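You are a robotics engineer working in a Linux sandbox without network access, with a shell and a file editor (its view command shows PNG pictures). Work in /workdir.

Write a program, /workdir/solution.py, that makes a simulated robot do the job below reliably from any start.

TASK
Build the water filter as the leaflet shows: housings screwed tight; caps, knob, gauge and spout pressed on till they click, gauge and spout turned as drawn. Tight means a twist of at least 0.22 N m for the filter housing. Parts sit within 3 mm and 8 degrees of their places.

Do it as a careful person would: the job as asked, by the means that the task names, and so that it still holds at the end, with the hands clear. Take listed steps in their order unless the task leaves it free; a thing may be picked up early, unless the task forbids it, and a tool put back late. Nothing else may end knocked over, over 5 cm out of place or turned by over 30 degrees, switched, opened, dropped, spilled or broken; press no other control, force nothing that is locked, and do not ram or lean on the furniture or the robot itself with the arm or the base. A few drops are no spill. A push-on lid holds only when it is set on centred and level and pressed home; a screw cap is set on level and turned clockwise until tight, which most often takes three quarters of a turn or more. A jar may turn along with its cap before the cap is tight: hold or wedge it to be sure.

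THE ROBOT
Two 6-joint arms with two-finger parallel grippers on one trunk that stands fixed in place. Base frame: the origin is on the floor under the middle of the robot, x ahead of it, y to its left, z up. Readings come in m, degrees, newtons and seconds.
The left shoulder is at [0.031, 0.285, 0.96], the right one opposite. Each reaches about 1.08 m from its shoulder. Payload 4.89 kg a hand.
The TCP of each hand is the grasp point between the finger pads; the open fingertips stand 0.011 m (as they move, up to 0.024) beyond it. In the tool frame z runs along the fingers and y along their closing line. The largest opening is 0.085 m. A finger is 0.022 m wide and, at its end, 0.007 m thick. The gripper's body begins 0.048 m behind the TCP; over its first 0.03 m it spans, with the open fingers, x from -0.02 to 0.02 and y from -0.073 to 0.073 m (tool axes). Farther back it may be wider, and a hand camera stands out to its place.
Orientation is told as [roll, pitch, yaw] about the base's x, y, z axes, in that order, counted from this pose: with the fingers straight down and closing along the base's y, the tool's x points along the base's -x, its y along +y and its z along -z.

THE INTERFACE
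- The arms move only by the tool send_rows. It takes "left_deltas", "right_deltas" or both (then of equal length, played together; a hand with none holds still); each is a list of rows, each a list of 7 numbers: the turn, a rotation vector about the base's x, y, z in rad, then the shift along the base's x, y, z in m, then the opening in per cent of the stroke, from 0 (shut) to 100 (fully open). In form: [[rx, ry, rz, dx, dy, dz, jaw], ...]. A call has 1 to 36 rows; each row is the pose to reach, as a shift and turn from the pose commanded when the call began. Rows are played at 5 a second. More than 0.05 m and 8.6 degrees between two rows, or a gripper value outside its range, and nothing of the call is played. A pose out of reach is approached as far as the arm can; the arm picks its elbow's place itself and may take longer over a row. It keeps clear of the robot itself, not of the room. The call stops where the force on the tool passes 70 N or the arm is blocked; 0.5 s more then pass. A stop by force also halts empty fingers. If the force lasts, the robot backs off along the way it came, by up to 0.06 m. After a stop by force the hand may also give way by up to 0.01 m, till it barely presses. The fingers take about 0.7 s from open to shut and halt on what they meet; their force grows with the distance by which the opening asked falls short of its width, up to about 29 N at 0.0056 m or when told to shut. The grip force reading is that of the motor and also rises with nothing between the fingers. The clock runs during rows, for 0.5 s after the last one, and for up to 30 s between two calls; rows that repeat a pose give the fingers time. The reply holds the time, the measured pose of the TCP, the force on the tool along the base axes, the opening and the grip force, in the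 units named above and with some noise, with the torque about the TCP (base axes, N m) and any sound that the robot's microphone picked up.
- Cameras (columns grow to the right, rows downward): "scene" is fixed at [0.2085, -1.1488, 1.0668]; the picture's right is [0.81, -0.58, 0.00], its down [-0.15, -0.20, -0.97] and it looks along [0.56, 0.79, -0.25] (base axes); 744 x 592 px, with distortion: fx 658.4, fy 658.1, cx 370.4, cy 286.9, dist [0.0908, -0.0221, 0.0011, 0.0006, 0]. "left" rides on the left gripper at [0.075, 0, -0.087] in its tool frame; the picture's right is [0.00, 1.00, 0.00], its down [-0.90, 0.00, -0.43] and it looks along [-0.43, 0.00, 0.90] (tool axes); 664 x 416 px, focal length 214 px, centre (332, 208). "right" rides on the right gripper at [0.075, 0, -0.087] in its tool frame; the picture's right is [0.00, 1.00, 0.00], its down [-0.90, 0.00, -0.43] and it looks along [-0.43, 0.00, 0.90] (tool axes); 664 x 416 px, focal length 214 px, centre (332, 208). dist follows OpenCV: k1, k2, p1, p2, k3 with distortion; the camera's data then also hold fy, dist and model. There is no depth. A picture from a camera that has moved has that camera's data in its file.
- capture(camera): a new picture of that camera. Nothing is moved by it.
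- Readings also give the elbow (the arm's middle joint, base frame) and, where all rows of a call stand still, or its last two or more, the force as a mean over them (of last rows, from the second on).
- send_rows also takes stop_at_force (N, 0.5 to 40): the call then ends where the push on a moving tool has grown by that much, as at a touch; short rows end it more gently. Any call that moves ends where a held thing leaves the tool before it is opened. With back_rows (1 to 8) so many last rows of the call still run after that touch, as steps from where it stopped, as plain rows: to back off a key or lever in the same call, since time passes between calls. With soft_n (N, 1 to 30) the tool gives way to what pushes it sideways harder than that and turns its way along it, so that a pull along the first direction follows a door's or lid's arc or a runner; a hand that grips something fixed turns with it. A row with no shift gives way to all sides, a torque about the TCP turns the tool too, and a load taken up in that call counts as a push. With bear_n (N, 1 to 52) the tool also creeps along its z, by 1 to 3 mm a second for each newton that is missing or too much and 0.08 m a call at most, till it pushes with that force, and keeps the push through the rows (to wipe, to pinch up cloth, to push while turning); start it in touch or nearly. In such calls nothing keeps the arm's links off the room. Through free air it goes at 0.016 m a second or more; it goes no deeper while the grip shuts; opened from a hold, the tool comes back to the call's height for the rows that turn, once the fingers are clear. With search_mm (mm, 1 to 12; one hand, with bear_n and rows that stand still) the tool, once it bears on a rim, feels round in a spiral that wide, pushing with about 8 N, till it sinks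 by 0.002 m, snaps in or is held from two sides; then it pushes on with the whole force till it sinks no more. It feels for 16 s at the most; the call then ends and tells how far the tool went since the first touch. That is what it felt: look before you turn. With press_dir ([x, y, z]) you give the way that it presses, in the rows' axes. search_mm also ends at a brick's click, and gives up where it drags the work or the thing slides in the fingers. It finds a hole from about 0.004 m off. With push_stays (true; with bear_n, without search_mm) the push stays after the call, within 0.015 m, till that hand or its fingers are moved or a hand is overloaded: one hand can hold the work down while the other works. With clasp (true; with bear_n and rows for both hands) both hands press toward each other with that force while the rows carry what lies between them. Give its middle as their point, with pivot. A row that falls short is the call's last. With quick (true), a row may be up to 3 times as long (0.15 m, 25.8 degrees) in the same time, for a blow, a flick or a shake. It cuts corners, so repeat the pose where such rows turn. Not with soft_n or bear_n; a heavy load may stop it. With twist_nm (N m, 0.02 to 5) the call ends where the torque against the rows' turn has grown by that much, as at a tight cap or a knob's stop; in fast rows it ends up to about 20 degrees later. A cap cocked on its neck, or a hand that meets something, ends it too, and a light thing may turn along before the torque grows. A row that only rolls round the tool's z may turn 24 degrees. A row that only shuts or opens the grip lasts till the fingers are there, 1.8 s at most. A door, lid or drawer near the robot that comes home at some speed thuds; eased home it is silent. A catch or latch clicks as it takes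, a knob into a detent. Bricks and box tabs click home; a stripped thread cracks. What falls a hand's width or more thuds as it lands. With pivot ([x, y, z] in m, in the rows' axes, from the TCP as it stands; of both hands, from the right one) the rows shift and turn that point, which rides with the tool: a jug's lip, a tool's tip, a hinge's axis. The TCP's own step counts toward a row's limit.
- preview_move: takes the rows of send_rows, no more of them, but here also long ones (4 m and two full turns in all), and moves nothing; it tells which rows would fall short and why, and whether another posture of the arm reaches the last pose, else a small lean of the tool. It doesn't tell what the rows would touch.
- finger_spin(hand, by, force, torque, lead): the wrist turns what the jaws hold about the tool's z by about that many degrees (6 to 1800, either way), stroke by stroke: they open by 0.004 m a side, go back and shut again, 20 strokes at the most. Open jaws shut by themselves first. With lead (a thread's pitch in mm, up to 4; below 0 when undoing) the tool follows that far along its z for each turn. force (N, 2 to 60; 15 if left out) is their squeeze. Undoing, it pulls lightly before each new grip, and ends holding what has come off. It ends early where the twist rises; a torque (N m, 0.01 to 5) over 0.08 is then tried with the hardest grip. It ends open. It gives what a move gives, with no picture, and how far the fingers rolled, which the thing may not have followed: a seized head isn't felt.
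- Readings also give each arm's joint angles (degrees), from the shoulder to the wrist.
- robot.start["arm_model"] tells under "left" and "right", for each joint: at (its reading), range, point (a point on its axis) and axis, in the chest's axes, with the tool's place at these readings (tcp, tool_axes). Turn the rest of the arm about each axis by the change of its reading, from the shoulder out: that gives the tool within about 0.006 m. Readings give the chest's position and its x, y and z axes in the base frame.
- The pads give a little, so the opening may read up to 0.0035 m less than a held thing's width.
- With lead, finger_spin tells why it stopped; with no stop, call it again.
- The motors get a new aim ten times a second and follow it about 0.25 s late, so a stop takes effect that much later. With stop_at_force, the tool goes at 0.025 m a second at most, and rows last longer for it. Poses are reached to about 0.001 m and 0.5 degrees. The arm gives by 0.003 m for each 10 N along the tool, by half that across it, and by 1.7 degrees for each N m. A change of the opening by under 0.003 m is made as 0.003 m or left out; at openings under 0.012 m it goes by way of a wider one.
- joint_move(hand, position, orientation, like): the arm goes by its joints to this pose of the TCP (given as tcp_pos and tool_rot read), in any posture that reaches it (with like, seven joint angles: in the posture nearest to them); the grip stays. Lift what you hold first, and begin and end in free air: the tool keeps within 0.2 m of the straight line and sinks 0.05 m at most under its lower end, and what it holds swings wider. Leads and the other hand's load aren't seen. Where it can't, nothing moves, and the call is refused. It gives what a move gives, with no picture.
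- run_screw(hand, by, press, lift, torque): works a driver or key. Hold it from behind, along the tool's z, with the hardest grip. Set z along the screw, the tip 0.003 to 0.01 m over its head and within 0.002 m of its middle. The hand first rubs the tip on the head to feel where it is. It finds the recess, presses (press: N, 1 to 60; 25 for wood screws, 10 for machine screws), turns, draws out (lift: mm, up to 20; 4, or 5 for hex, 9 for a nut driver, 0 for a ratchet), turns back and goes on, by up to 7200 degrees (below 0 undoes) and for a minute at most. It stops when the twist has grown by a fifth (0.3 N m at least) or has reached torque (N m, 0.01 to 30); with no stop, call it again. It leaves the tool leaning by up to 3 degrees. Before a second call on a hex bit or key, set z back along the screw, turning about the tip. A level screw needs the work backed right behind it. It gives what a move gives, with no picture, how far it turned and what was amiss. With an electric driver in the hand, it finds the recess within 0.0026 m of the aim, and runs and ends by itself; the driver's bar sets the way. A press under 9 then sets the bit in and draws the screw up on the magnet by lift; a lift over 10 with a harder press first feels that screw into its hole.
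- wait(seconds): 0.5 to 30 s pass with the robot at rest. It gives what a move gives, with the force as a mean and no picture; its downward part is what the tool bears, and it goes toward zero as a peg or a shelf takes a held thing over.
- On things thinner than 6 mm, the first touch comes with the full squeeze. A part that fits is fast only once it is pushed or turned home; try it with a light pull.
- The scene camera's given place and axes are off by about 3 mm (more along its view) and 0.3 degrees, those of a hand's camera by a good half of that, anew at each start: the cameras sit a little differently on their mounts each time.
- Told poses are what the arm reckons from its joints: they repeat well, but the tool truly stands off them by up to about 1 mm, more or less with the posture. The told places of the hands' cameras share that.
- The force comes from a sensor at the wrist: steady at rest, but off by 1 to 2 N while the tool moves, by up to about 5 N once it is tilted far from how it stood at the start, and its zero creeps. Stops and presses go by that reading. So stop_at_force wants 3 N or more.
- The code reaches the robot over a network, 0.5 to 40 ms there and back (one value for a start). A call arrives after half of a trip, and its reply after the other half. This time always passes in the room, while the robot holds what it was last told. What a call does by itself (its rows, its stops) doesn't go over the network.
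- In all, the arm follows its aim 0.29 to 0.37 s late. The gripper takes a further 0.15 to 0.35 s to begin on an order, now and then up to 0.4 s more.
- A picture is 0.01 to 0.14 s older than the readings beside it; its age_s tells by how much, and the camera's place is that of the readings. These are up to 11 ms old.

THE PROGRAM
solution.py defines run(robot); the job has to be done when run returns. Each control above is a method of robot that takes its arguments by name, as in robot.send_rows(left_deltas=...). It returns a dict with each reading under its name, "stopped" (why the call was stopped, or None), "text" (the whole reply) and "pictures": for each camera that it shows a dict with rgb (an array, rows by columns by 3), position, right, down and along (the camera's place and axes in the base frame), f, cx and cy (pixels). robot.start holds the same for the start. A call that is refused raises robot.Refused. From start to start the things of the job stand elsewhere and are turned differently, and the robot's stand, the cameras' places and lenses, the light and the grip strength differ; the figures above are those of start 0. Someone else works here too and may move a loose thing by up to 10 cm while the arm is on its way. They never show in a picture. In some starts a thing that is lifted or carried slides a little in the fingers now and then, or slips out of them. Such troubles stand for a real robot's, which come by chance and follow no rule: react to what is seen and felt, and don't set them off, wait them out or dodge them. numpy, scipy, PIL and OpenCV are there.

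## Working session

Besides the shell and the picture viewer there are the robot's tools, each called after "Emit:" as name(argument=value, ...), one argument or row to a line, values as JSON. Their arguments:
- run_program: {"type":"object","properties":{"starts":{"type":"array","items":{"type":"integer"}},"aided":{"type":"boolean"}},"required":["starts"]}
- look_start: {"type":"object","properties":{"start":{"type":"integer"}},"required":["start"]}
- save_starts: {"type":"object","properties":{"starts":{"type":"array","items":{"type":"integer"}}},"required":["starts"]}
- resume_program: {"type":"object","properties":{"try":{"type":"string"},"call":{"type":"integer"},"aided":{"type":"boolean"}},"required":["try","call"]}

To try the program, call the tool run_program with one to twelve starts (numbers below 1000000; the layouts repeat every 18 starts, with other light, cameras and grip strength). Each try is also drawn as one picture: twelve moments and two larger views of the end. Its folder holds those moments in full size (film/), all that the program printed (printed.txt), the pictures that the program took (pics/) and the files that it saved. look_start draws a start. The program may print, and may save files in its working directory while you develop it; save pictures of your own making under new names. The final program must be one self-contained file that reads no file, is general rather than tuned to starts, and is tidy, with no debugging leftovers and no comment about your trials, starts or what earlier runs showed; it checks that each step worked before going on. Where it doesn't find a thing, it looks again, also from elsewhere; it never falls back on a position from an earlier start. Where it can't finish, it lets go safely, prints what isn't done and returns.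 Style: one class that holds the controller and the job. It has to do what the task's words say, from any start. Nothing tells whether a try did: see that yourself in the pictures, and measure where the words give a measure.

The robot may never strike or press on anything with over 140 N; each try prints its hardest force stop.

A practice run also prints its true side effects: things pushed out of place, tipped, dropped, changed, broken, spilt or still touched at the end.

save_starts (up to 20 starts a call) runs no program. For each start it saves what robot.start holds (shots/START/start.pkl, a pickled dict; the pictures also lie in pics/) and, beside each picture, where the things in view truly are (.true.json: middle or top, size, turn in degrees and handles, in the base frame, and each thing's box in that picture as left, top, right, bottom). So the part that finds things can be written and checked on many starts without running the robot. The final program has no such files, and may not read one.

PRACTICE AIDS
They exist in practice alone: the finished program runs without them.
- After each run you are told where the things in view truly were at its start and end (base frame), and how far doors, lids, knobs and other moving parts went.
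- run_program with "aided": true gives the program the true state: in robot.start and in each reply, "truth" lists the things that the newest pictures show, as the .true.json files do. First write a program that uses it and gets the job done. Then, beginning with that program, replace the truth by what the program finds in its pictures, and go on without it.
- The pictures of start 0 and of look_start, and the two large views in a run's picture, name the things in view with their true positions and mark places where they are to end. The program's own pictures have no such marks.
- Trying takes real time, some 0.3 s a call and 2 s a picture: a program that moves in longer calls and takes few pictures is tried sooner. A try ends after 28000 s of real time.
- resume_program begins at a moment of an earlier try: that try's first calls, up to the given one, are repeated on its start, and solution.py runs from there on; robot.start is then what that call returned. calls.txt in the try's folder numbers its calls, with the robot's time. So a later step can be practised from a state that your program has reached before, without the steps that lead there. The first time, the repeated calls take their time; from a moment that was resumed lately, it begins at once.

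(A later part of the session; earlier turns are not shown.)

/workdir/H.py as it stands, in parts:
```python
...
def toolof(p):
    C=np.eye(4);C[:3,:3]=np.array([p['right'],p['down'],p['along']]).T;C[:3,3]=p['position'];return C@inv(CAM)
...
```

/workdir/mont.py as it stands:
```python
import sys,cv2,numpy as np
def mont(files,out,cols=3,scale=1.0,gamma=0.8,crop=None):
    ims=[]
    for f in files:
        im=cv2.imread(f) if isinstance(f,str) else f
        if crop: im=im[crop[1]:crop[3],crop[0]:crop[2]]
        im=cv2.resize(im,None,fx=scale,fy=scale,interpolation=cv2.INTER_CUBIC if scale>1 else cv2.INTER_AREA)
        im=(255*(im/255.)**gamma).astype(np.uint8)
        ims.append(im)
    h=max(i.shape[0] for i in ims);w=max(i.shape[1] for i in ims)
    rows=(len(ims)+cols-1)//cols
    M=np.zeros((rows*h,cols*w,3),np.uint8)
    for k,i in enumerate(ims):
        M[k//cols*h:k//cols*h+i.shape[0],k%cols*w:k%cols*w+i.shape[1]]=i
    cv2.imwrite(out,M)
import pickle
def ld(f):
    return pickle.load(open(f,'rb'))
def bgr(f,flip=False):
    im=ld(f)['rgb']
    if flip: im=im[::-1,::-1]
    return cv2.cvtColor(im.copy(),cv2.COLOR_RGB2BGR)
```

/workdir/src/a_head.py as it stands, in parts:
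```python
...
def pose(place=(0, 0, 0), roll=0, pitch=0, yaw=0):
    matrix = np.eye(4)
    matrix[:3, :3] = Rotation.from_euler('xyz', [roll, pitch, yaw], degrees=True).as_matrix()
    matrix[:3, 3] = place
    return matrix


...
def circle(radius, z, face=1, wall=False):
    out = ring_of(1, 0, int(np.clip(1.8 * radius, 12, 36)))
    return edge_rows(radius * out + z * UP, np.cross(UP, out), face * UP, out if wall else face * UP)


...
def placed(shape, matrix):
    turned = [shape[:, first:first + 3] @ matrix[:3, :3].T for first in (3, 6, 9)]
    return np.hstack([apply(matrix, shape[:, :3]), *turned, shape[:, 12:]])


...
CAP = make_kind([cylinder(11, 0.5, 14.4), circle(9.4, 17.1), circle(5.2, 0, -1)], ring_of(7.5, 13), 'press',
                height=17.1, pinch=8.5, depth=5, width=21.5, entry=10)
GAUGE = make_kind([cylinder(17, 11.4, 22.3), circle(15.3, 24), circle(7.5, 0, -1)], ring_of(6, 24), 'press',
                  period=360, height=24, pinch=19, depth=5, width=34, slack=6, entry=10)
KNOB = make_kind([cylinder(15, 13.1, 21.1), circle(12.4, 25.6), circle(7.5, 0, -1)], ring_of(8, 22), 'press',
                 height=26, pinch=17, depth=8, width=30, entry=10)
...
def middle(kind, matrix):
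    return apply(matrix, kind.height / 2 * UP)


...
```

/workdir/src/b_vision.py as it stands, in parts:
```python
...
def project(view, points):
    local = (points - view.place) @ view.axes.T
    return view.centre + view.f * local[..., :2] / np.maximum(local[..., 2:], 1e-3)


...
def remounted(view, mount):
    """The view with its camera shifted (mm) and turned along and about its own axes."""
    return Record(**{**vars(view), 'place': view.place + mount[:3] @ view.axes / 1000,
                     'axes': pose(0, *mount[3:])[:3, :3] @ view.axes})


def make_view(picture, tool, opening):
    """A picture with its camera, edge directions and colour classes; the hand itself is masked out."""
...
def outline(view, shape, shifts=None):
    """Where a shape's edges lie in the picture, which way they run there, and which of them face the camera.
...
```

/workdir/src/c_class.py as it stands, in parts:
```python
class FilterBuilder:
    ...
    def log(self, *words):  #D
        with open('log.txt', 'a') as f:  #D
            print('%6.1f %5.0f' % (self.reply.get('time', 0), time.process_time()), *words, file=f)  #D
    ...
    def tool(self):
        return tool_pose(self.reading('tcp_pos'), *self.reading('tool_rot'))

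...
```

```bash
cd /workdir && grep -v "found\|search" runs/018_start0/log.txt | cut -c1-165 | grep -v "sight1\|base \[\|stroke\|tighten" | sed -n 4,215p
```

```text
  55.8    18 == seal 1
  79.3    19    plan right cost 2.2 lean 0 yaw -0 -> -3 [ 0.  24.6 26.6] gaps 43 1
  81.5    19    sight2 0.81 [ 667.6 -350.6  728.5] tilt 0.0 yaw -0.0 err [ 0.6 -0.6  0.5] yaw 5 tilt 0
  86.4    19    width 0.0067 [0.4, 0.2, 0.2]
  87.5    19    * None stopped in row 4 (right hand): the held thing left the tool; the commanded pose is now the measured one
  87.5    19 SETBACK it slipped out of the fingers
  90.0    19 == seal 1
 125.4    21    plan right cost 2.2 lean 0 yaw -0 -> -3 [ 0.  24.6 26.6] gaps 41 1
 127.6    21    sight2 0.79 [ 669.1 -349.9  728.5] tilt 0.0 yaw -0.0 err [1.1 0.1 0.5] yaw 7 tilt 0
 132.3    21    width 0.0067 [0.2, 0.7, -0.2]
 138.9    21    held 0.67 [802.   48.2 781.1] tilt 0.3 yaw -2.9 err [ 1.   0.2 -0.9] yaw -1 tilt 1
 138.9    21       in hand [-0.5 -0.1 -0.2] 0.1 deg
 142.9    21    lowered: short 1.1 [0.6, 0.2, 2.5]
 145.3    21    confirm 0.66 [803.4  46.9 740.3] tilt 1.4 yaw -92.8 err [ 0.4 -0.1  0.3] yaw -5 tilt 0
 145.3    21 == seal 2
 152.5    21    plan right cost 2.2 lean 0 yaw -0 -> -3 [ 0.  24.6 26.6] gaps 43 1
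 154.7    21    sight2 0.79 [ 674.9 -434.4  728.5] tilt 0.0 yaw -0.0 err [ 0.9 -0.4  0.5] yaw 4 tilt 0
 159.4    21    width 0.0067 [0.0, 0.4, 0.2]
 165.8    22    held 0.71 [798.8 -34.8 781. ] tilt 0.3 yaw -2.8 err [ 0.8 -0.8 -1. ] yaw 2 tilt 1
 165.8    22       in hand [-0.1  0.1  0.3] 0.3 deg
 169.7    22    lowered: short 0.5 [0.2, 0.7, 2.1]
 172.2    22    confirm 0.67 [798.7 -35.1 740.2] tilt 0.8 yaw -92.9 err [ 0.7 -0.1  0.2] yaw 2 tilt 0
 172.2    22 == seal 3
 179.3    22    plan right cost 2.2 lean 0 yaw -0 -> -3 [ 0.  24.6 26.6] gaps 55 1
 180.9    22    sight2 0.80 [ 681.2 -520.2  728.5] tilt 0.0 yaw -0.0 err [ 1.2 -0.2  0.5] yaw 4 tilt 0
 185.4    22    width 0.0067 [0.4, 0.3, 0.2]
 190.6    22    held 0.71 [ 795.4 -116.7  781. ] tilt 0.3 yaw -2.4 err [ 1.4 -0.7 -1. ] yaw 2 tilt 0
 190.6    22       in hand [-0.6  0.1  0.2] 0.0 deg
 194.6    22    lowered: short 0.5 [-0.7, 0.2, 2.0]
 197.2    22    confirm 0.69 [ 795.1 -117.4  740.3] tilt 0.5 yaw -92.8 err [ 1.1 -0.4  0.3] yaw 1 tilt 0
 197.2    22 == sediment cartridge
 206.8    23    plan left cost 0.0 lean 0 yaw -0 -> -3 [ 0.   0.  73.6] gaps 24 32
 208.3    23    sight2 0.76 [695.7 247.2 764. ] tilt 0.0 yaw -0.0 err [0.7 1.2 0. ] yaw -179 tilt 0
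 214.9    23    width 0.0329 [-0.2, 0.4, 1.0]
 222.7    23    held 0.56 [803.   46.7 818.6] tilt 0.5 yaw -2.9 err [0.  1.7 0.6] yaw 178 tilt 0
 222.7    23       in hand [ 0.4  0.2 -0.5] 0.6 deg
 227.1    23    lowered: short 0.4 [-0.5, 0.2, 4.2]
 231.6    23    confirm 0.63 [802.8  48.1 783.1] tilt 0.8 yaw -93.0 err [0.8 2.1 0.1] yaw 177 tilt 0
 231.6    23 == carbon cartridge
 233.9    24    plan left cost 0.0 lean 0 yaw -0 -> -3 [ 0.   0.  73.6] gaps 36 23
 235.4    24    sight2 0.79 [697.5 161.2 764. ] tilt 0.0 yaw -0.0 err [0.5 1.2 0. ] yaw -179 tilt 0
 242.6    24    width 0.0329 [0.0, 0.2, 1.0]
 250.3    24    slid: 0.51 against 0.17
 250.3    24    held 0.51 [799.9 -33.6 808.2] tilt 0.9 yaw -3.1 err [ 1.9  1.4 -1.8] yaw 178 tilt 1
 250.3    24       in hand [-0.3  0.3  9.5] 1.3 deg
 251.8    24    held 0.51 [798.  -34.1 818.1] tilt 0.5 yaw -3.1 err [ 2.   0.9 -1.9] yaw 178 tilt 1
 251.8    24       in hand [0.6 0.5 0. ] 0.4 deg
 256.4    24    lowered: short -1.3 [0.7, 0.4, 0.9]
 259.6    24    confirm 0.60 [797.8 -33.7 782.7] tilt 1.1 yaw -93.0 err [-0.2  1.3 -0.3] yaw 178 tilt 0
 259.6    24 == mineral cartridge
 263.2    24    plan left cost 0.5 lean 5 yaw -0 -> -3 [-1.   0.  73.6] gaps 39 23
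 264.6    25    sight2 0.77 [694.6 333.2 764. ] tilt 0.0 yaw -0.0 err [0.6 1.2 0. ] yaw -179 tilt 0
 271.8    25    width 0.0329 [0.5, 0.2, 0.0]
 277.9    25    * thud stopped in row 9 (left hand): the held thing left the tool; the commanded pose is now the measured one
 277.9    25 SETBACK it slipped out of the fingers
 277.9    25 == mineral cartridge
 310.0    27    plan left cost 1.7 lean 10 yaw -0 -> -3 [-2.   0.  73.5] gaps 10 23
 311.5    27    sight2 0.76 [725.9 192.2 764. ] tilt 0.0 yaw -0.0 err [0.9 1.2 0. ] yaw -148 tilt 0
 318.3    27    width 0.0326 [-0.8, -0.5, 0.3]
 326.8    27    slid: 0.57 against 0.45
 326.8    27    held 0.57 [ 794.2 -114.9  815.9] tilt 0.9 yaw -3.1 err [ 1.2  2.1 -0.1] yaw -150 tilt 0
 326.8    27       in hand [1.  0.2 2.8] 0.6 deg
 328.1    27    held 0.57 [ 795.2 -115.7  817.6] tilt 0.8 yaw -3.0 err [ 1.2  1.3 -0.4] yaw -150 tilt 1
 328.1    27       in hand [ 0.4 -0.   0.3] 0.6 deg
 332.5    27    lowered: short -0.1 [0.1, 0.3, 2.7]
 338.1    27    confirm 0.63 [ 794.5 -115.3  783. ] tilt 0.8 yaw -93.0 err [-0.5  1.7 -0. ] yaw -150 tilt 0
 338.1    27 == centring ring 1
 342.6    27    plan left cost 1.9 lean 0 yaw -0 -> 7 [ 0.   0.  25.3] gaps 34 6
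 344.1    28    sight2 0.81 [626.4 332.1 724. ] tilt 0.0 yaw -0.0 err [0.4 1.1 0. ] yaw -179 tilt 0
 348.9    28    width 0.0359 [-0.1, 0.4, 1.6]
 356.9    28    held 0.67 [802.9  48.3 845.1] tilt 0.8 yaw 7.0 err [-0.1  1.3  0.1] yaw -172 tilt 0
 356.9    28       in hand [ 0.6 -0.  -0.2] 0.7 deg
 360.6    28    lowered: short 0.2 [-0.2, -0.3, 3.9]
 365.2    28    confirm 0.80 [802.5  48.  820.7] tilt 0.5 yaw -93.0 err [ 0.5  1.  -0.3] yaw -172 tilt 0
 365.2    28 == centring ring 2
 369.8    28    plan left cost 1.8 lean 0 yaw -0 -> -3 [ 0.   0.  25.3] gaps 33 6
 371.4    28    sight2 0.82 [627.8 246.1 724. ] tilt 0.0 yaw -0.0 err [0.8 1.1 0. ] yaw -179 tilt 0
 377.0    29    width 0.0359 [-0.1, 0.4, 1.1]
 384.8    29    held 0.66 [797.8 -34.1 844.9] tilt 0.2 yaw -3.1 err [-0.2  1.9 -0.1] yaw 178 tilt 0
 384.8    29       in hand [0.7 0.1 0. ] 0.1 deg
 388.6    29    lowered: short -0.1 [-0.6, 0.5, 4.5]
 392.5    29    confirm 0.79 [798.5 -33.8 820.7] tilt 1.3 yaw -93.0 err [ 0.5  1.2 -0.3] yaw 179 tilt 0
 392.5    29 == centring ring 3
 396.9    29    plan right cost 2.3 lean 0 yaw -0 -> -3 [ 0.   0.  25.3] gaps 1000 6
 406.9    29    sight2 0.78 [629.5 159.9 724. ] tilt 0.0 yaw -0.0 err [0.5 0.9 0. ] yaw -179 tilt 0
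 412.5    29    width 0.0359 [0.6, 0.5, 0.2]
 419.1    30    held 0.63 [ 793.7 -116.2  844.3] tilt 0.2 yaw -3.0 err [ 0.7 -0.2  0.3] yaw 178 tilt 1
 419.1    30       in hand [ 0.5 -0.2  0.4] 0.4 deg
 422.9    30    lowered: short 0.1 [0.3, 0.4, 3.6]
 427.1    30    confirm 0.78 [ 795.1 -117.1  820.7] tilt 0.9 yaw -92.8 err [ 1.1 -0.1 -0.3] yaw 178 tilt 0
 427.1    30 == housing 1
 435.2    30    plan left cost 0.0 lean 0 yaw -0 -> -3 [ 0.   0.  96.6] gaps 14 15
 436.7    30    sight2 0.69 [774.3 334.5 771. ] tilt 0.0 yaw -0.0 err [0.3 1.5 0. ] yaw -179 tilt 0
 443.4    30    width 0.054 [0.0, -0.1, 0.8]
 449.8    30    held 0.48 [801.7  46.8 892.2] tilt 0.8 yaw -3.1 err [0.7 0.8 0.2] yaw -179 tilt 1
 449.8    30       in hand [ 1.9  0.2 -0.8] 0.8 deg
 457.0    30    * None stopped in row 27 (left hand): the force on the tool changed by as much as was asked; the commanded pose now lies on the row's line, as far al
 457.0    30    lowered: short 0.8 [0.2, 0.4, 0.8]
 480.4    31    width 0.0536 [-3.7, 2.6, 0.9]
 501.2    31    width 0.0533 [0.0, 0.6, 3.0]
 520.3    31    width 0.0536 [0.3, 0.6, 0.2]
 539.7    31    width 0.0533 [0.0, 0.5, 0.7]
 560.7    31    width 0.0536 [0.1, 0.8, 0.7]
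 581.7    31    width 0.0536 [0.0, -0.1, 1.1]
 586.6    31    * None stopped in row 22 (left hand): the torque grew by the amount asked; the commanded pose is now the measured one
 595.0    31    width 0.0536 [-2.4, 1.6, 1.2]
 599.1    31    confirm 0.39 [802.2  48.4 794.8] tilt 0.3 yaw -93.0 err [ 0.2  1.4 -0.2] yaw 172 tilt 0
 599.1    31 == housing 2
 603.2    31    plan left cost 0.2 lean 0 yaw -0 -> 27 [ 0.   0.  96.6] gaps 15 13
 604.7    31    sight2 0.69 [775.8 248.6 771. ] tilt 0.0 yaw -0.0 err [0.8 1.6 0. ] yaw -179 tilt 0
 611.5    31    width 0.054 [0.1, 0.4, 0.5]
 619.7    32    held 0.50 [798.3 -33.8 892.2] tilt 0.4 yaw 27.0 err [0.3 1.2 0.2] yaw -152 tilt 0
 619.7    32       in hand [ 0.5 -0.4 -0.7] 0.3 deg
 626.8    32    * None stopped in row 26 (left hand): the force on the tool changed by as much as was asked; the commanded pose now lies on the row's line, as far al
 626.8    32    lowered: short 0.2 [0.2, 0.6, 0.8]
 649.2    32    width 0.0536 [-0.1, 0.5, 0.4]
 669.8    32    width 0.0533 [-3.8, 2.8, 0.8]
 689.5    32    width 0.0536 [-2.3, 2.3, 1.5]
 708.2    32    width 0.0529 [-2.6, 1.9, 0.5]
 728.3    32    width 0.054 [-3.3, 0.2, 1.4]
 747.5    32    width 0.0533 [-0.4, 0.9, 2.1]
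 752.2    32    * None stopped in row 21 (left hand): the torque grew by the amount asked; the commanded pose is now the measured one
 760.7    32    width 0.0536 [1.3, -0.5, 3.8]
 767.2    32    confirm 0.35 [798.1 -33.9 795. ] tilt 0.5 yaw -92.9 err [ 0.1  0.1 -0. ] yaw -159 tilt 0
 767.2    32 == housing 3
 771.0    32    plan left cost 1.2 lean 10 yaw -0 -> -33 [-1.8  0.  96.4] gaps 26 12
 773.1    33    sight2 0.68 [777.5 162.7 771. ] tilt 0.0 yaw -0.0 
 779.7    33    width 0.054 [-0.4, 0.9, 0.5]
 787.9    33    held 0.52 [ 794.5 -113.9  893. ] tilt 0.7 yaw -32.8 
 787.9    33       in hand [ 1.3  0.6 -1.1] 0.8 deg
 795.1    33    * None stopped in row 27 (left hand): the force on the tool changed by as much as was asked; the commanded pose now lies on the row's line, as far al
 795.1    33    lowered: short 1.1 [-0.6, 0.4, 1.4]
 819.8    33    width 0.0533 [-3.5, 2.7, 0.2]
 841.0    33    width 0.0536 [-2.4, 1.1, -0.4]
 861.0    33    width 0.0533 [-7.6, 1.9, 0.6]
 881.8    33    width 0.0536 [-2.1, 1.8, -0.4]
 902.0    33    width 0.0533 [-4.0, 2.4, 2.2]
 922.1    33    width 0.0536 [-3.9, 2.5, 2.4]
 942.6    33    width 0.0533 [1.2, 0.2, -0.9]
 944.1    34    * None stopped in row 5 (right hand): the torque grew by the amount asked; the commanded pose is now the measured one
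 949.5    34    width 0.0536 [0.0, 0.3, -0.6]
 954.5    34    confirm 0.40 [ 796.6 -117.2  794.9] tilt 0.5 yaw -92.7 
 954.5    34 == white cap
 960.7    34    plan right cost 1.9 lean 5 yaw 50 -> -43 [-1.1 -1.3 27.8] gaps 13 9
 964.0    34    sight2 0.64 [ 747.4 -434.7  727.6] tilt 0.0 yaw -0.0 err [ 1.4 -0.7  0.5] yaw 4 tilt 0
 969.4    34    width 0.0215 [0.7, 0.8, -0.4]
 978.9    35    held 0.38 [733.1  50.5 768.8] tilt 0.2 yaw -92.7 err [ 0.1 -0.5  0.8] yaw -88 tilt 0
 978.9    35       in hand [-0.4  0.  -0.5] 0.3 deg
 981.9    35    * None stopped in row 6 (right hand): the force on the tool changed by as much as was asked; the commanded pose now lies on the row's line, as far al
 981.9    35    lowered: short 9.2 [0.2, 0.3, -0.8]
 989.3    35    * None stopped in row 8 (right hand): it sank and bears again, or is held from two sides; the commanded pose is now the measured one
 991.6    35    * snap None
 991.6    35    pressed 18 short 0.3 [-3.2, -0.1, 17.9] True
 996.9    35    confirm 0.44 [733.4  50.1 746.3] tilt 1.1 yaw -92.7 err [ 0.4  0.1 -0.7] yaw -88 tilt 0
 996.9    35 == black cap
1006.8    36    plan right cost 1.6 lean 5 yaw -0 -> -43 [-1.7  0.  27.8] gaps 36 9
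1009.1    36    sight2 0.66 [ 647.5 -594.9  718.6] tilt 0.0 yaw -0.0 err [ 0.5 -0.9 -0.5] yaw -175 tilt 0
1014.5    36    width 0.0215 [0.3, 0.6, -0.1]
1024.4    37    held 0.46 [731.9 -33.2 770.4] tilt 0.1 yaw -42.5 err [ 0.9 -0.2  0.4] yaw 140 tilt 1
1024.4    37       in hand [-1.5 -0.  -0.8] 0.3 deg
1025.7    37    held 0.41 [730.3 -31.2 768.5] tilt 0.2 yaw -43.0 err [ 1.3 -0.2  0.5] yaw 139 tilt 1
1025.7    37       in hand [-0.2 -0.1  0.3] 0.2 deg
1029.2    37    * None stopped in row 9 (right hand): the force on the tool changed by as much as was asked; the commanded pose now lies on the row's line, as far al
1029.2    37    lowered: short 0.9 [0.9, 0.2, 0.7]
1031.5    37    * snap None
1031.5    37    pressed 18 short -0.3 [-5.2, -2.9, 18.3] True
1035.7    37    confirm 0.62 [730.4 -31.9 746.3] tilt 0.7 yaw -92.7 err [ 1.4  0.1 -0.7] yaw 139 tilt 0
1035.7    37 == blue cap
1045.5    38    plan right cost 1.6 lean 5 yaw -0 -> -43 [-1.7  0.  27.8] gaps 70 9
1047.7    38    sight2 0.73 [ 623.1 -672.4  718.6] tilt 0.0 yaw -0.0 
1052.8    38    width 0.0215 [0.5, 0.3, 0.0]
1059.5    39    * None stopped in row 13 (right hand): the held thing left the tool; the commanded pose is now the measured one
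1059.5    39 SETBACK it slipped out of the fingers
1061.2    39 == blue cap
1094.6    40    plan right cost 3.9 lean 15 yaw 90 -> -3 [-0.  -5.5 29.2] gaps 22 9
1099.4    40    sight2 0.73 [ 676.6 -386.5  727.6] tilt 0.0 yaw -0.0 
1104.7    40    width 0.0211 [-0.2, 1.6, -0.1]
1113.2    41    held 0.46 [ 727.2 -114.7  769.8] tilt 0.5 yaw -92.6 
1113.2    41       in hand [-1.2 -0.1 -0.6] 0.4 deg
1114.5    41    held 0.48 [ 727.  -113.1  768.6] tilt 0.4 yaw -92.6 
1114.5    41       in hand [ 0.3 -0.1  0.5] 0.3 deg
1118.0    41    * None stopped in row 8 (right hand): the force on the tool changed by as much as was asked; the commanded pose now lies on the row's line, as far al
1118.0    41    lowered: short 1.6 [0.6, 1.0, 0.0]
1120.3    41    * snap None
1120.3    41    pressed 18 short -0.1 [-5.3, -2.4, 19.8] True
1124.5    41    confirm 0.64 [ 727.1 -114.   746.4] tilt 0.9 yaw -92.8 
1124.5    41 == gauge
1127.1    45    plan right cost 4.7 lean 20 yaw 57 -> -43 [-4.1 -4.9 36.4] gaps 18 5
1136.8    45    sight2 0.70 [ 738.3 -324.5  731. ] tilt 0.0 yaw 7.0 
1142.2    45    width 0.0337 [0.1, 1.7, -0.1]
1152.9    45    held 0.59 [733.    9.1 773.1] tilt 0.6 yaw -95.0 
1152.9    45       in hand [-0.6 -0.1 -0.1] 2.0 deg
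1154.2    46    held 0.59 [732.9   8.  771.6] tilt 0.3 yaw -92.7 
1154.2    46       in hand [-0.3 -0.1  0.4] 0.2 deg
1157.7    46    * None stopped in row 8 (right hand): the force on the tool changed by as much as was asked; the commanded pose now lies on the row's line, as far al
1157.7    46    lowered: short 1.8 [0.6, 0.1, -0.3]
1160.0    46    * snap None
1160.0    46    pressed 18 short 0.2 [-4.1, -4.3, 19.2] True
1165.2    46    confirm 0.54 [732.1   9.  749.7] tilt 1.8 yaw -91.8 
1165.2    46 == knob
1172.7    46    plan right cost 1.2 lean 5 yaw 50 -> 57 [-0.9 -1.1 32.8] gaps 16 12
1175.9    46    sight2 0.73 [ 742.8 -381.3  732. ] tilt 0.0 yaw -0.0 
1181.4    46    width 0.03 [0.2, 0.5, 0.1]
1188.1    46    slid: 0.49 against 0.37
1188.1    46    held 0.49 [ 725.2 -162.9  771.1] tilt 29.9 yaw 11.4 
1188.1    46       in hand [-7.5 -0.1  1.1] 30.0 deg
1188.1    47 SETBACK it has slid too far in the fingers
1194.7    47    held 0.59 [ 743.  -380.9  749.1] tilt 0.4 yaw 0.3 
1194.7    47       in hand [-0.1 -0.2 -0. ] 0.2 deg
1198.6    47    * None stopped in row 10 (right hand): the force on the tool changed by as much as was asked; the commanded pose now lies on the row's line, as far a
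1203.7    47 == knob
1242.7    51    plan right cost 3.9 lean 15 yaw -0 -> 57 [-5.1  0.  36.2] gaps 12 13
```

```bash
cd /workdir && awk '$1>1203' runs/018_start0/log.txt | grep -v "base \[" | cut -c1-150 | head -60; python3 - <<'E'
from mont import *
import glob
f=[x for x in sorted(glob.glob('runs/018_start0/d_*')) if 'knob' in x and 'sight2' not in x]
print([x.split('/')[-1][2:-4] for x in f])
mont(f[:12],'m.png',4,.7,1)
E
```

```text
1203.7    47 == knob
1207.1    47    sight1 0.15 [ 748.7 -378.2  732. ] tilt 0.0 yaw 0.0 
1233.7    48    search knob [0.75]
1233.7    48    found knob 0.75 [ 767.8 -340.   723. ] tilt 0.0 yaw -0.0 
1233.7    50    search spout [0.56]
1233.7    50    found spout 0.56 [ 819.6 -322.2  786. ] tilt 4.5 yaw -77.9 
1242.7    50    sight1 0.57 [ 767.2 -339.   723. ] tilt 0.0 yaw -0.0 
1242.7    51    plan right cost 3.9 lean 15 yaw -0 -> 57 [-5.1  0.  36.2] gaps 12 13
1245.1    51    sight1 0.66 [ 767.1 -339.1  723.8] tilt 14.8 yaw -0.0 
1245.1    51    sight2 0.72 [ 766.9 -339.2  723.8] tilt 15.3 yaw -0.2 
1245.1    51 SETBACK it lies otherwise than it seemed
1247.8    51 == knob
1249.5    51    sight1 0.65 [ 767.5 -339.4  723.5] tilt 17.2 yaw -0.3 
1249.5    51    plan right cost 4.3 lean 10 yaw -19 -> -13 [-3.6  1.3 38.6] gaps 19 12
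1251.7    51    sight1 0.55 [ 773.  -341.2  724.1] tilt 17.5 yaw -0.3 
1251.7    51    sight2 0.67 [ 768.8 -339.2  723.7] tilt 19.8 yaw -0.5 
1257.3    51    width 0.03 [0.4, 0.7, -1.1]
1262.2    52    slid: 0.37 against 0.23
1262.2    52    held 0.37 [ 725.2 -163.7  778.7] tilt 30.3 yaw 4.7 
1262.2    52       in hand [-8.7  0.  -5.6] 29.9 deg
1262.2    52 SETBACK it has slid too far in the fingers
1267.4    52    held 0.42 [ 768.6 -339.2  741.2] tilt 19.6 yaw -0.3 
1267.4    52       in hand [ 0.2 -0.1 -0.1] 0.2 deg
1270.7    52    * None stopped in row 7 (right hand): the force on the tool changed by as much as was asked; the commanded pose now lies on the row's 
1276.2    52 == knob
1278.1    52    sight1 0.68 [ 763.  -339.1  733. ] tilt 21.0 yaw -0.3 
1278.1    52    plan right cost 1.6 lean 10 yaw -10 -> 57 [-2.7  0.5 32.7] gaps 26 13
1280.2    52    sight1 0.45 [ 757.5 -335.7  732.8] tilt 20.5 yaw -0.3 
1280.2    52 SETBACK it is no longer where it was
1282.7    52 == knob
1284.6    52    sight1 0.70 [ 763.  -339.2  732.8] tilt 22.3 yaw -0.4 
1284.6    52    plan right cost 2.2 lean 10 yaw -10 -> -93 [ 2.7 -0.5 32.7] gaps 11 14
1286.2    53    sight1 0.70 [ 763.  -337.9  732.8] tilt 22.2 yaw -0.4 
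1286.2    53    sight2 0.75 [ 763.6 -338.7  732.3] tilt 22.8 yaw -0.4 
1292.5    53    width 0.0296 [0.0, 0.8, 0.1]
1300.8    53    held 0.52 [ 724.4 -161.5  772.8] tilt 0.8 yaw -82.8 
1300.8    53       in hand [0.8 0.2 0.4] 0.9 deg
1302.1    53    held 0.49 [ 725.  -163.8  772.4] tilt 0.5 yaw -82.8 
1302.1    53       in hand [-0.2  0.1  0.3] 0.7 deg
1305.1    53    * None stopped in row 6 (right hand): the force on the tool changed by as much as was asked; the commanded pose now lies on the row's 
1305.1    53    lowered: short 12.9 [0.1, 1.0, 0.6]
1322.4    53    searched: short 10.1 [5.9, -4.6, 8.9] ['chest position: [-0.0002, -0.0003, 0.9601]', 'chest axes: [[1.0, 0.0, 0.0001], [0.0, 1.0, 0.00
1327.0    53    held 0.52 [ 724.9 -163.7  772.9] tilt 0.7 yaw -82.5 
1327.0    53       in hand [0.2 0.  0.1] 0.5 deg
1330.0    53    * None stopped in row 6 (right hand): the force on the tool changed by as much as was asked; the commanded pose now lies on the row's 
1330.0    53    lowered: short 10.9 [0.3, 1.3, 0.7]
1347.4    53    searched: short 10.6 [1.2, 2.9, 5.4] ['chest position: [-0.0002, -0.0001, 0.9601]', 'chest axes: [[1.0, 0.0, 0.0001], [0.0, 1.0, -0.00
1352.0    53    held 0.48 [ 724.4 -163.6  772.8] tilt 0.3 yaw -82.9 
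1352.0    53       in hand [-0.   0.2  0.3] 0.3 deg
1355.2    53    * None stopped in row 7 (right hand): the force on the tool changed by as much as was asked; the commanded pose now lies on the row's 
1355.2    53    lowered: short 10.1 [0.2, 1.1, 0.6]
1372.5    53    searched: short 10.0 [2.7, 2.0, 8.1] ['chest position: [-0.0002, -0.0002, 0.9601]', 'chest axes: [[1.0, 0.0, 0.0001], [0.0, 1.0, -0.00
1373.8    53 SETBACK it does not go home
1380.6    54    slid: 0.61 against 0.47
1380.6    54    held 0.61 [ 767.5 -339.5  747.4] tilt 37.9 yaw -1.6 
1380.6    54       in hand [-7.1  0.1  1.7] 15.4 deg
1383.1    54    * None stopped in row 9 (right hand): the force on the tool changed by as much as was asked; the commanded pose now lies on the row's 
1387.3    54 == knob
1414.0    55    search knob [0.74]
1414.0    55    found knob 0.74 [ 769.7 -341.5  723. ] tilt 0.0 yaw -0.0 
['1172.7_knob_sight1', '1175.9_knob_sight1', '1188.1_knob_held', '1194.7_knob_held', '1207.1_knob_sight1', '1242.7_knob_sight1', '1245.1_knob_sight1', '1249.5_knob_sight1', '1251.7_knob_sight1', '1262.2_knob_held', '1267.4_knob_held', '1278.1_knob_sight1', '1280.2_knob_sight1', '1284.6_knob_sight1', '1286.2_knob_sight1', '1300.8_knob_held', '1302.1_knob_held', '1327.0_knob_held', '1352.0_knob_held', '1380.6_knob_held', '1420.7_knob_sight1', '1423.2_knob_sight1', '1433.7_knob_held', '1477.6_knob_sight1', '1511.7_knob_sight1', '1546.2_knob_sight1', '1581.2_knob_sight1']
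```

View /workdir/m.png

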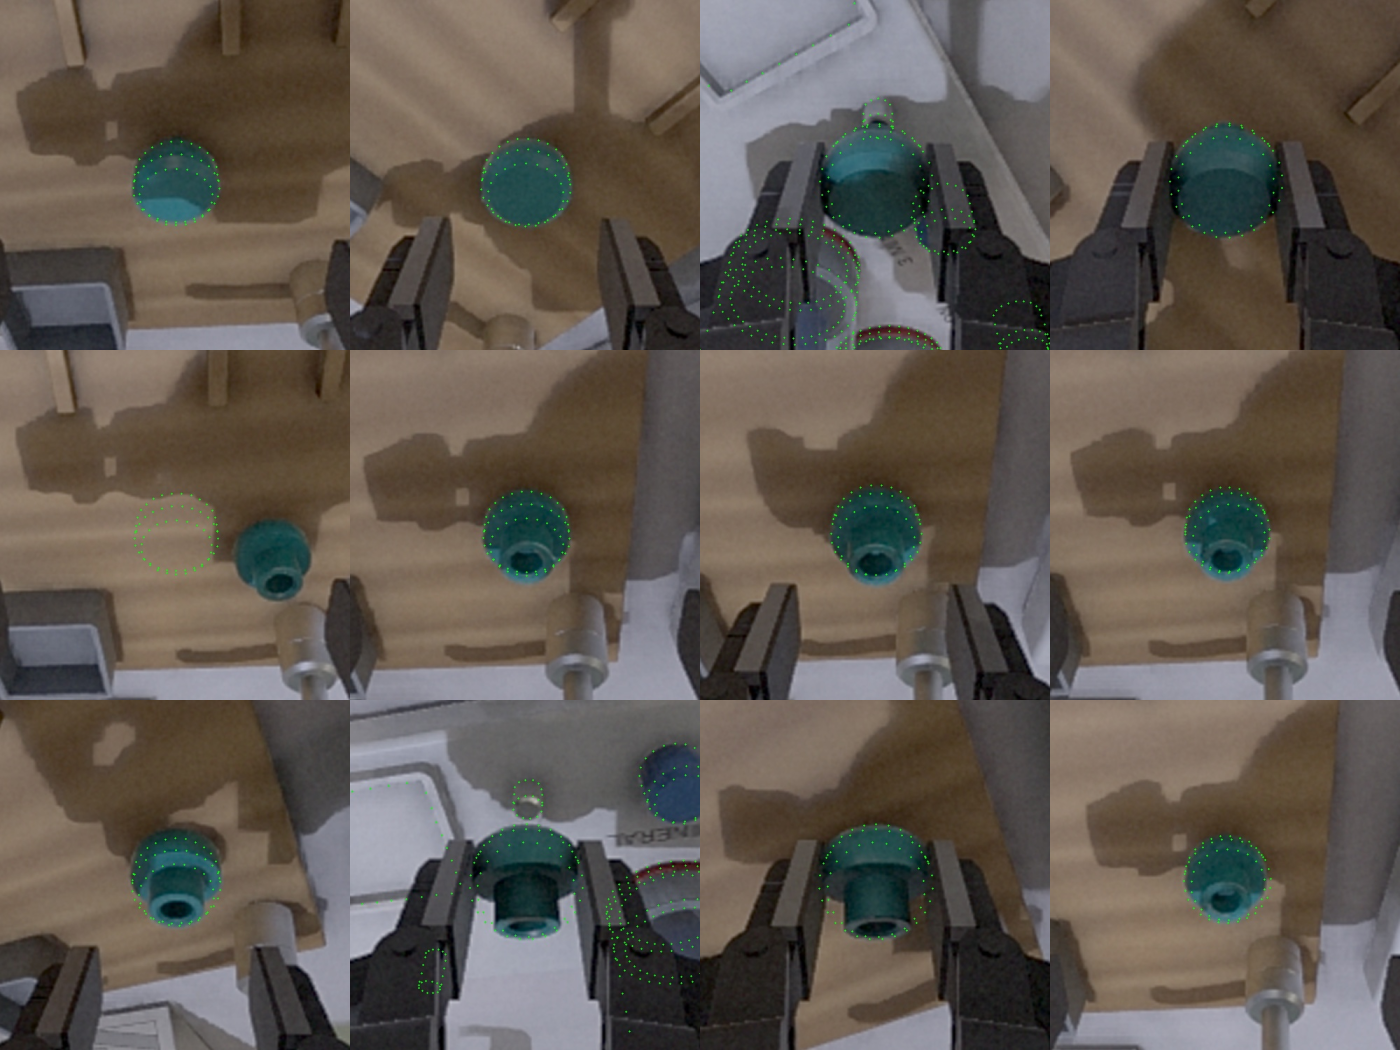

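```bash
cd /workdir && awk '/== black cap/{f=1} f' runs/018_start15/log.txt | grep -v "base \[" | cut -c1-150 | head -34; grep "slid\|SETB" runs/018_start15/log.txt | head -4; python3 - <<'E'
from mont import *
import glob
f=[x for x in sorted(glob.glob('runs/018_start15/d_*')) if 'black' in x and 'sight2' not in x]
print([x.split('/')[-1][2:-4] for x in f])
mont([cv2.resize(cv2.imread(x)[100:400,100:400],None,fx=1.15,fy=1.15) for x in f[:8]],'m.png',4,1,.8)
E
```

```text
 896.1    30 == black cap
 905.6    31    sight1 0.60 [ 680.6 -659.1  718.6] tilt 0.0 yaw -0.0 err [ 1.6 -0.1  0.5] yaw 31 tilt 180
 905.6    31    turned over: tilt 180.0
 905.6    45    rearrange 90 [ 0.612 -0.142  0.721] -90 16
 905.6    45    plan right cost 8.6 lean 145 yaw -70 -> 90 [  4.6  12.6 -10.7] gaps 13 12
 923.6    45    sight1 0.63 [ 679.5 -658.3  718.6] tilt 180.0 yaw -0.0 err [0.5 0.7 0.6] yaw 31 tilt 180
 923.6    45    sight2 0.70 [ 679.3 -658.9  718.6] tilt 180.0 yaw -0.0 err [0.3 0.1 0.6] yaw 31 tilt 180
 928.5    45    width 0.0218 [-0.2, 0.1, 0.7]
 942.2    46    held 0.41 [ 612.1 -151.1  738.1] tilt 89.6 yaw 88.9 err [ 0.1 -1.1  0.1] yaw -180 tilt 90
 942.2    46       in hand [ 0.4 -0.2  0.5] 0.5 deg
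 945.9    46    * None stopped in row 10 (right hand): the force on the tool changed by as much as was asked; the commanded pose now lies on the row's
 949.0    46 == black cap
 954.1    46    sight1 0.50 [ 608.4 -149.1  721.7] tilt 98.5 yaw 83.8 err [-0.6  0.9  0.7] yaw -180 tilt 87
 954.1    51    rearrange 0 [ 0.612 -0.142  0.71 ] -89 6
 954.1    51    plan right cost 11.5 lean 45 yaw 85 -> -19 [-17.7   3.1  26.5] gaps 18 1000
 963.9    51    sight1 0.39 [ 610.  -147.4  722.1] tilt 77.3 yaw 89.5 err [1.  2.6 1.1] yaw -180 tilt 87
 963.9    51 SETBACK it is no longer where it was
 966.5    51 == black cap
 971.3    51    sight1 0.58 [ 609.  -149.7  721.2] tilt 92.0 yaw 85.6 err [-0.   0.3  0.2] yaw -180 tilt 87
 971.3    56    rearrange 0 [ 0.612 -0.142  0.71 ] -89 6
 971.3    56    plan right cost 10.7 lean 45 yaw 86 -> -19 [-17.7   3.1  26.5] gaps 20 1000
 981.3    56    sight1 0.30 [ 609.6 -141.1  721. ] tilt 90.0 yaw 91.9 err [0.6 8.9 0. ] yaw -180 tilt 87
 981.3    56 SETBACK it is no longer where it was
 983.8    56 == black cap
 988.7    56    sight1 0.54 [ 609.2 -149.7  721.2] tilt 92.3 yaw 86.7 err [0.2 0.3 0.2] yaw -180 tilt 87
 988.7    60    rearrange 0 [ 0.612 -0.142  0.71 ] -89 6
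 988.7    60    plan right cost 10.3 lean 45 yaw 87 -> 51 [-17.7   3.1  26.5] gaps 21 139
 997.4    60    sight1 0.36 [ 609.7 -147.6  722.3] tilt 76.3 yaw 92.1 err [0.7 2.4 1.3] yaw -180 tilt 87
 997.4    60 SETBACK it is no longer where it was
 999.9    60 == black cap
1004.7    60    sight1 0.50 [ 609.1 -150.3  721.1] tilt 92.5 yaw 87.2 err [ 0.1 -0.3  0.1] yaw -180 tilt 87
1004.7    66    rearrange 0 [ 0.612 -0.142  0.71 ] -89 6
1004.7    66    plan right cost 11.0 lean 45 yaw 88 -> -49 [-17.7   3.1  26.5] gaps 21 1000
1015.5    66    sight1 0.38 [ 610.  -147.3  722.3] tilt 76.1 yaw 88.7 err [1.  2.7 1.3] yaw -180 tilt 87
 130.6    19 SETBACK the fingers did not close on it
 143.0    19 SETBACK the fingers did not close on it
 963.9    51 SETBACK it is no longer where it was
 981.3    56 SETBACK it is no longer where it was
['0905.6_blackcap_sight1', '0923.6_blackcap_sight1', '0942.2_blackcap_held', '0954.1_blackcap_sight1', '0963.9_blackcap_sight1', '0971.3_blackcap_sight1', '0981.3_blackcap_sight1', '0988.7_blackcap_sight1', '0997.4_blackcap_sight1', '1004.7_blackcap_sight1', '1015.5_blackcap_sight1', '1022.9_blackcap_sight1', '1034.0_blackcap_sight1', '1041.6_blackcap_sight1', '1052.7_blackcap_sight1', '1060.3_blackcap_sight1', '1094.1_blackcap_sight1', '1109.7_blackcap_sight1', '1117.2_blackcap_sight1', '1127.2_blackcap_sight1', '1141.2_blackcap_held']
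```

View /workdir/m.png

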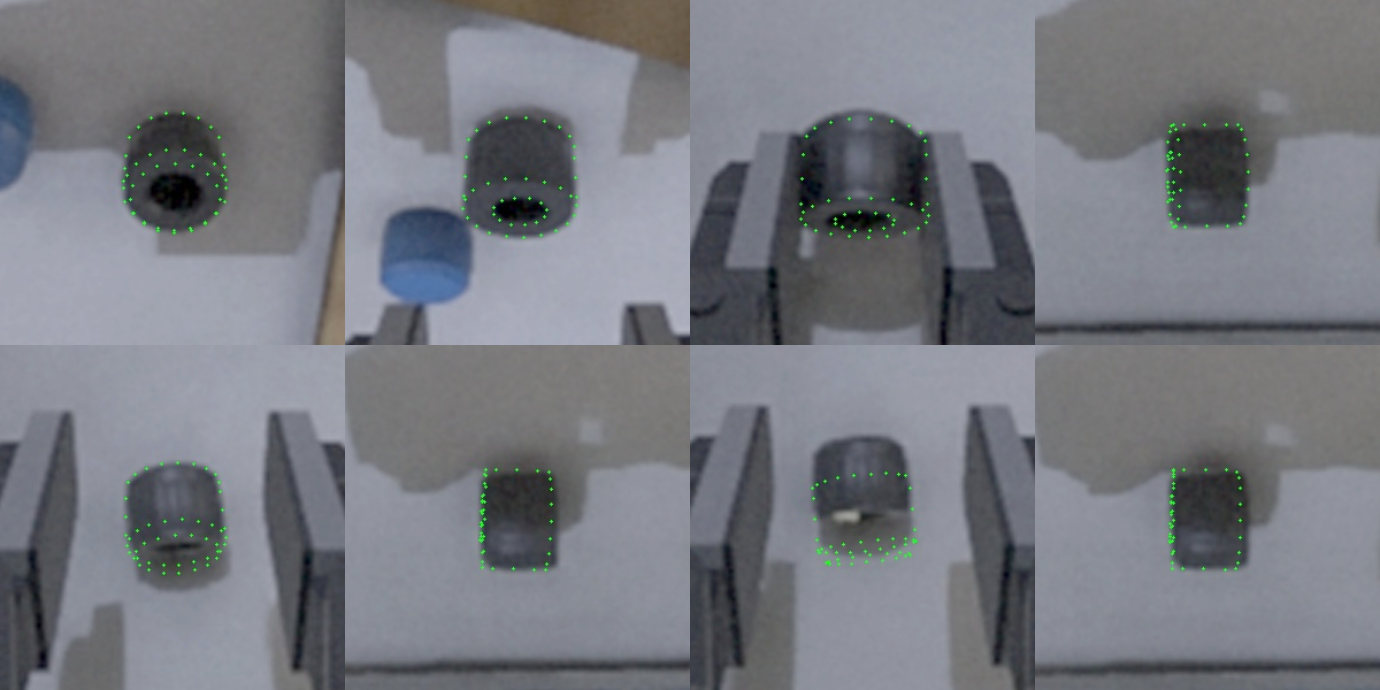

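```bash
cd /workdir && ls runs/018_start15/pics | head -5; ls runs/018_start15/pics | wc -l; cat runs/018_start15/pics/$(ls runs/018_start15/pics | grep json | sed -n 20p); echo; grep capture runs/018_start15/calls.txt | sed -n 1,3p; grep -c capture runs/018_start15/calls.txt;  du -sh runs; df -h . | tail -1
```

```text
000_left.json
000_left.png
000_right.json
000_right.png
000_scene.json
214
{"position": [0.5341, -0.3805, 0.863], "right": [-0.0057, 1.0, 0.004], "down": [0.9026, 0.0034, 0.4305], "along": [0.4305, 0.0061, -0.9026], "f": 213.8, "cx": 332.0, "cy": 208.0, "age_s": 0.03}
2 1.5 s capture
4 3.4 s capture
6 5.5 s capture
104
1.3G	runs
/dev/vda        252G  2.8G   79G   4% /
```

```bash
cd /workdir && export OMP_NUM_THREADS=1 && cat >> H.py <<'E'
import json
def mounts_of(r):
    L=[np.array(l.split('[')[1].split(']')[0].split(),float)[6:] for l in open(r+'/log.txt') if 'calibrate' in l]
    return {'right':L[0],'left':L[1]}
def PV(r,t,w=.085):
    """view of run r taken at about time t"""
    ts=[float(l.split()[1]) for l in open(r+'/calls.txt') if 'capture' in l];k=int(np.argmin(abs(np.array(ts)-t)))
    f=sorted(x for x in glob.glob(r+'/pics/*.png') if '/000_' not in x)[k];p=json.load(open(f[:-3]+'json'));p['rgb']=cv2.imread(f)[...,::-1].copy()
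    h='left' if 'left' in f.split('/')[-1] else 'right';T=toolof(p);v=remounted(make_view(p,T,w),mounts_of(r)[h]);v.tool=T;v.hand=h;return v
def crop(v,shapes,c,half=32,scale=6,gamma=.6):
    im=cv2.resize(cv2.cvtColor((255*(v.rgb/255.)**gamma).astype(np.uint8),cv2.COLOR_RGB2BGR),None,fx=scale,fy=scale,interpolation=cv2.INTER_CUBIC)
    for S in shapes:
        q,t,s=outline(v,S)
        for a in q[s]: cv2.circle(im,tuple(np.clip(np.round((a+.5)*scale-.5),-9999,9999).astype(int).tolist()),1,(0,255,0),-1)
    x,y=(np.clip(project(v,np.array(c)),half,[664-half,416-half])*scale).astype(int);return im[y-half*scale:y+half*scale,x-half*scale:x+half*scale]
E
python3 - <<'E'
from H import *
r='runs/018_start0';I=[]
up=pose([.7428,-.3813,.719]);iv=pose([.7675,-.3395,.745],pitch=180)
for t,T in ((1175.9,up),(1245.1,iv),(1251.7,iv),(1207.1,iv)):
    v=PV(r,t,.042);I.append(crop(v,[placed(KNOB.shape,T)],middle(KNOB,T),28))
for t in (1188.1,1194.7,1262.2,1300.8):
    v=PV(r,t,.03);I.append(crop(v,[],v.tool[:3,3]+.015*v.tool[:3,2],28,gamma=.5))
r='runs/018_start15';T=pose([.609,-.150,.721],yaw=87)@pose(pitch=88)@pose([0,0,-.00855])
for t in (971.3,963.9,1015.5,1034):
    v=PV(r,t,.034);I.append(crop(v,[placed(CAP.shape,T)],middle(CAP,T),28))
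mont(I,'m.png',4,1,1)
E
```

```text
(no output)
```

View /workdir/m.png

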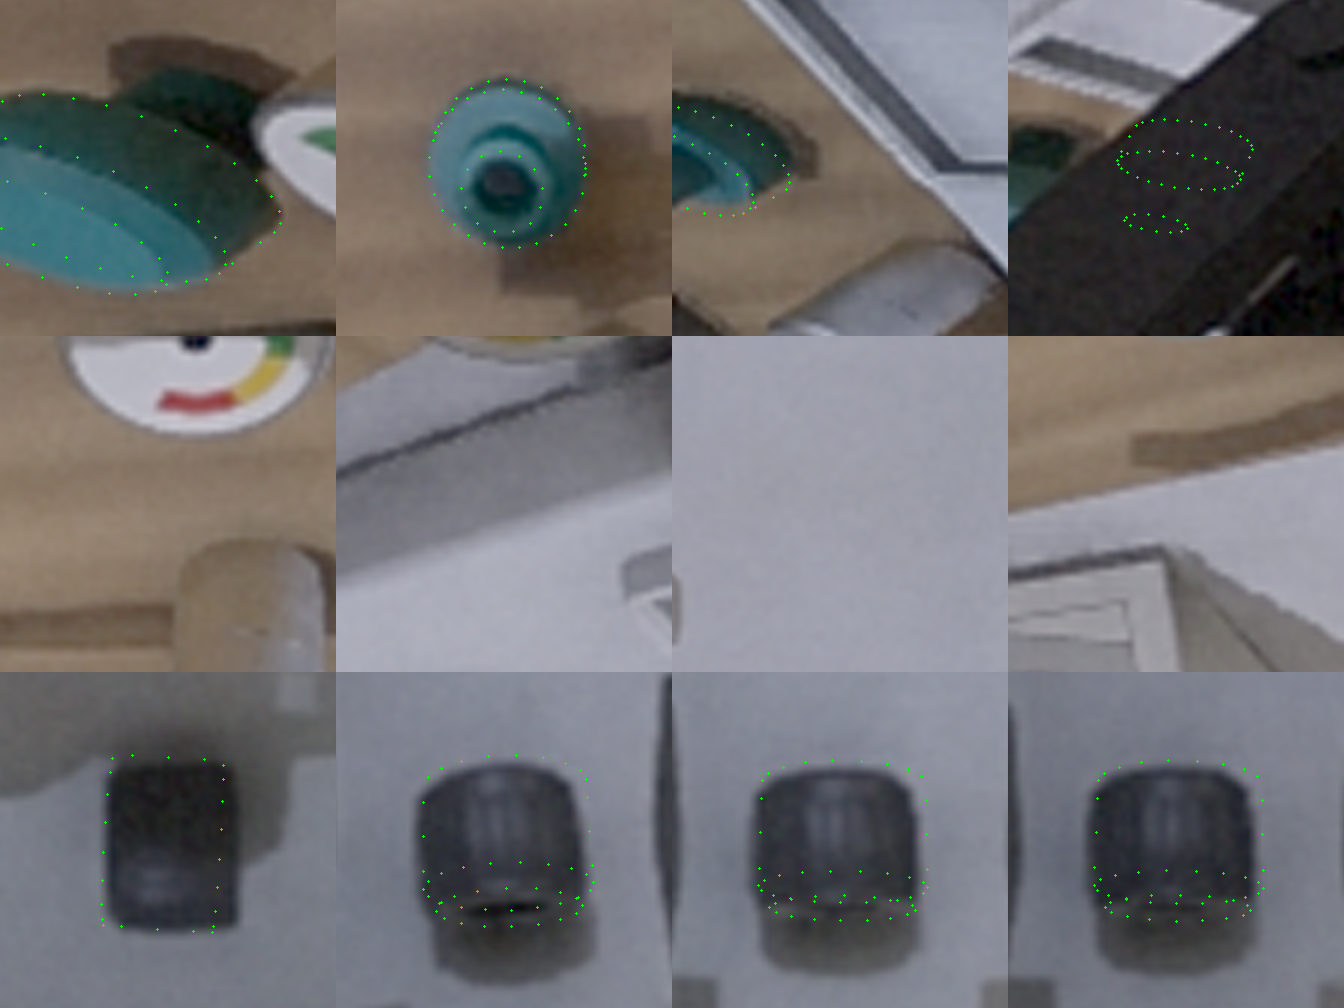

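```bash
cd /workdir && ls runs/018_start0/pics/*.png | wc -l; grep -c capture runs/018_start0/calls.txt; ls runs/018_start0/pics/*.png | sed 's/.*\///' | tr '\n' ' ' | cut -c1-100; ls runs/018_start0/pics/*.png | sed 's/.*\///' | tail -5 | tr '\n' ' '; ls runs/018_start2/pics/*.png | wc -l; grep -c capture runs/018_start2/calls.txt; ls runs/018_start0/pics/*.png | sed 's/.*\///;s/_.*//' | tr '\n' ' '
```

```text
274
271
000_left.png 000_right.png 000_scene.png 002_left.png 004_left.png 007_left.png 009_left.png 013_rig
990_left.png 992_left.png 994_left.png 996_left.png 998_left.png 338
335
000 000 000 002 004 007 009 013 015 017 020 022 025 027 030 034 037 039 043 046 055 057 060 062 064 068 070 073 075 079 081 089 095 1000 1002 1005 1007 1009 100 1011 1013 102 110 116 121 123 130 135 140 142 151 158 160 162 171 173 179 181 183 192 194 197 199 202 204 206 208 211 214 216 225 227 235 237 239 248 254 257 259 268 274 278 281 289 295 298 300 308 357 359 361 370 416 418 420 429 438 484 488 490 498 507 511 514 522 524 531 535 537 547 549 551 553 555 558 560 562 564 567 569 577 579 587 589 593 601 603 611 615 617 626 630 637 639 641 643 645 647 650 652 654 656 659 662 665 667 674 678 685 687 690 692 700 702 711 719 727 732 735 737 739 741 744 746 748 750 753 755 762 770 772 774 776 778 781 784 786 788 791 793 795 797 799 801 804 806 808 810 813 815 817 819 821 823 826 828 830 832 836 838 840 842 844 846 849 851 853 855 858 861 863 865 867 869 872 874 876 878 880 882 884 886 889 892 894 896 898 900 902 904 906 908 911 913 915 917 919 921 923 925 928 930 932 934 936 938 940 942 944 946 950 952 954 956 958 960 962 964 967 969 971 973 975 977 979 981 983 985 988 990 992 994 996 998 
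```

```bash
cd /workdir && export OMP_NUM_THREADS=1 && sed -i "s|f=sorted(x for x in glob.glob(r+'/pics/\*.png') if '/000_' not in x)\[k\]|f=sorted((x for x in glob.glob(r+'/pics/*.png') if '/000_' not in x),key=lambda x:int(x.split('/')[-1].split('_')[0]))[k]|" H.py && python3 - <<'E'
from H import *
r='runs/018_start0';I=[]
up=pose([.7428,-.3813,.719]);iv=pose([.7675,-.3395,.745],pitch=180)
for t,T in ((1175.9,up),(1245.1,iv),(1251.7,iv),(1207.1,iv)):
    v=PV(r,t,.042);I.append(crop(v,[placed(KNOB.shape,T)],middle(KNOB,T),28))
for t in (1188.1,1194.7,1262.2,1300.8):
    v=PV(r,t,.03);I.append(crop(v,[],v.tool[:3,3]+.015*v.tool[:3,2],28,gamma=.5))
G=pose([.7383,-.3245,.719],yaw=7)
for t in (1154.2,1165.2,1136.8,1152.9):
    v=PV(r,t,.034);I.append(crop(v,[placed(GAUGE.shape,G)] if t==1136.8 else [],middle(GAUGE,G) if t==1136.8 else [.732,.009,.75] if t==1165.2 else v.tool[:3,3]+.015*v.tool[:3,2],28))
mont(I,'m.png',4,1,1)
E
```

```text
(no output)
```

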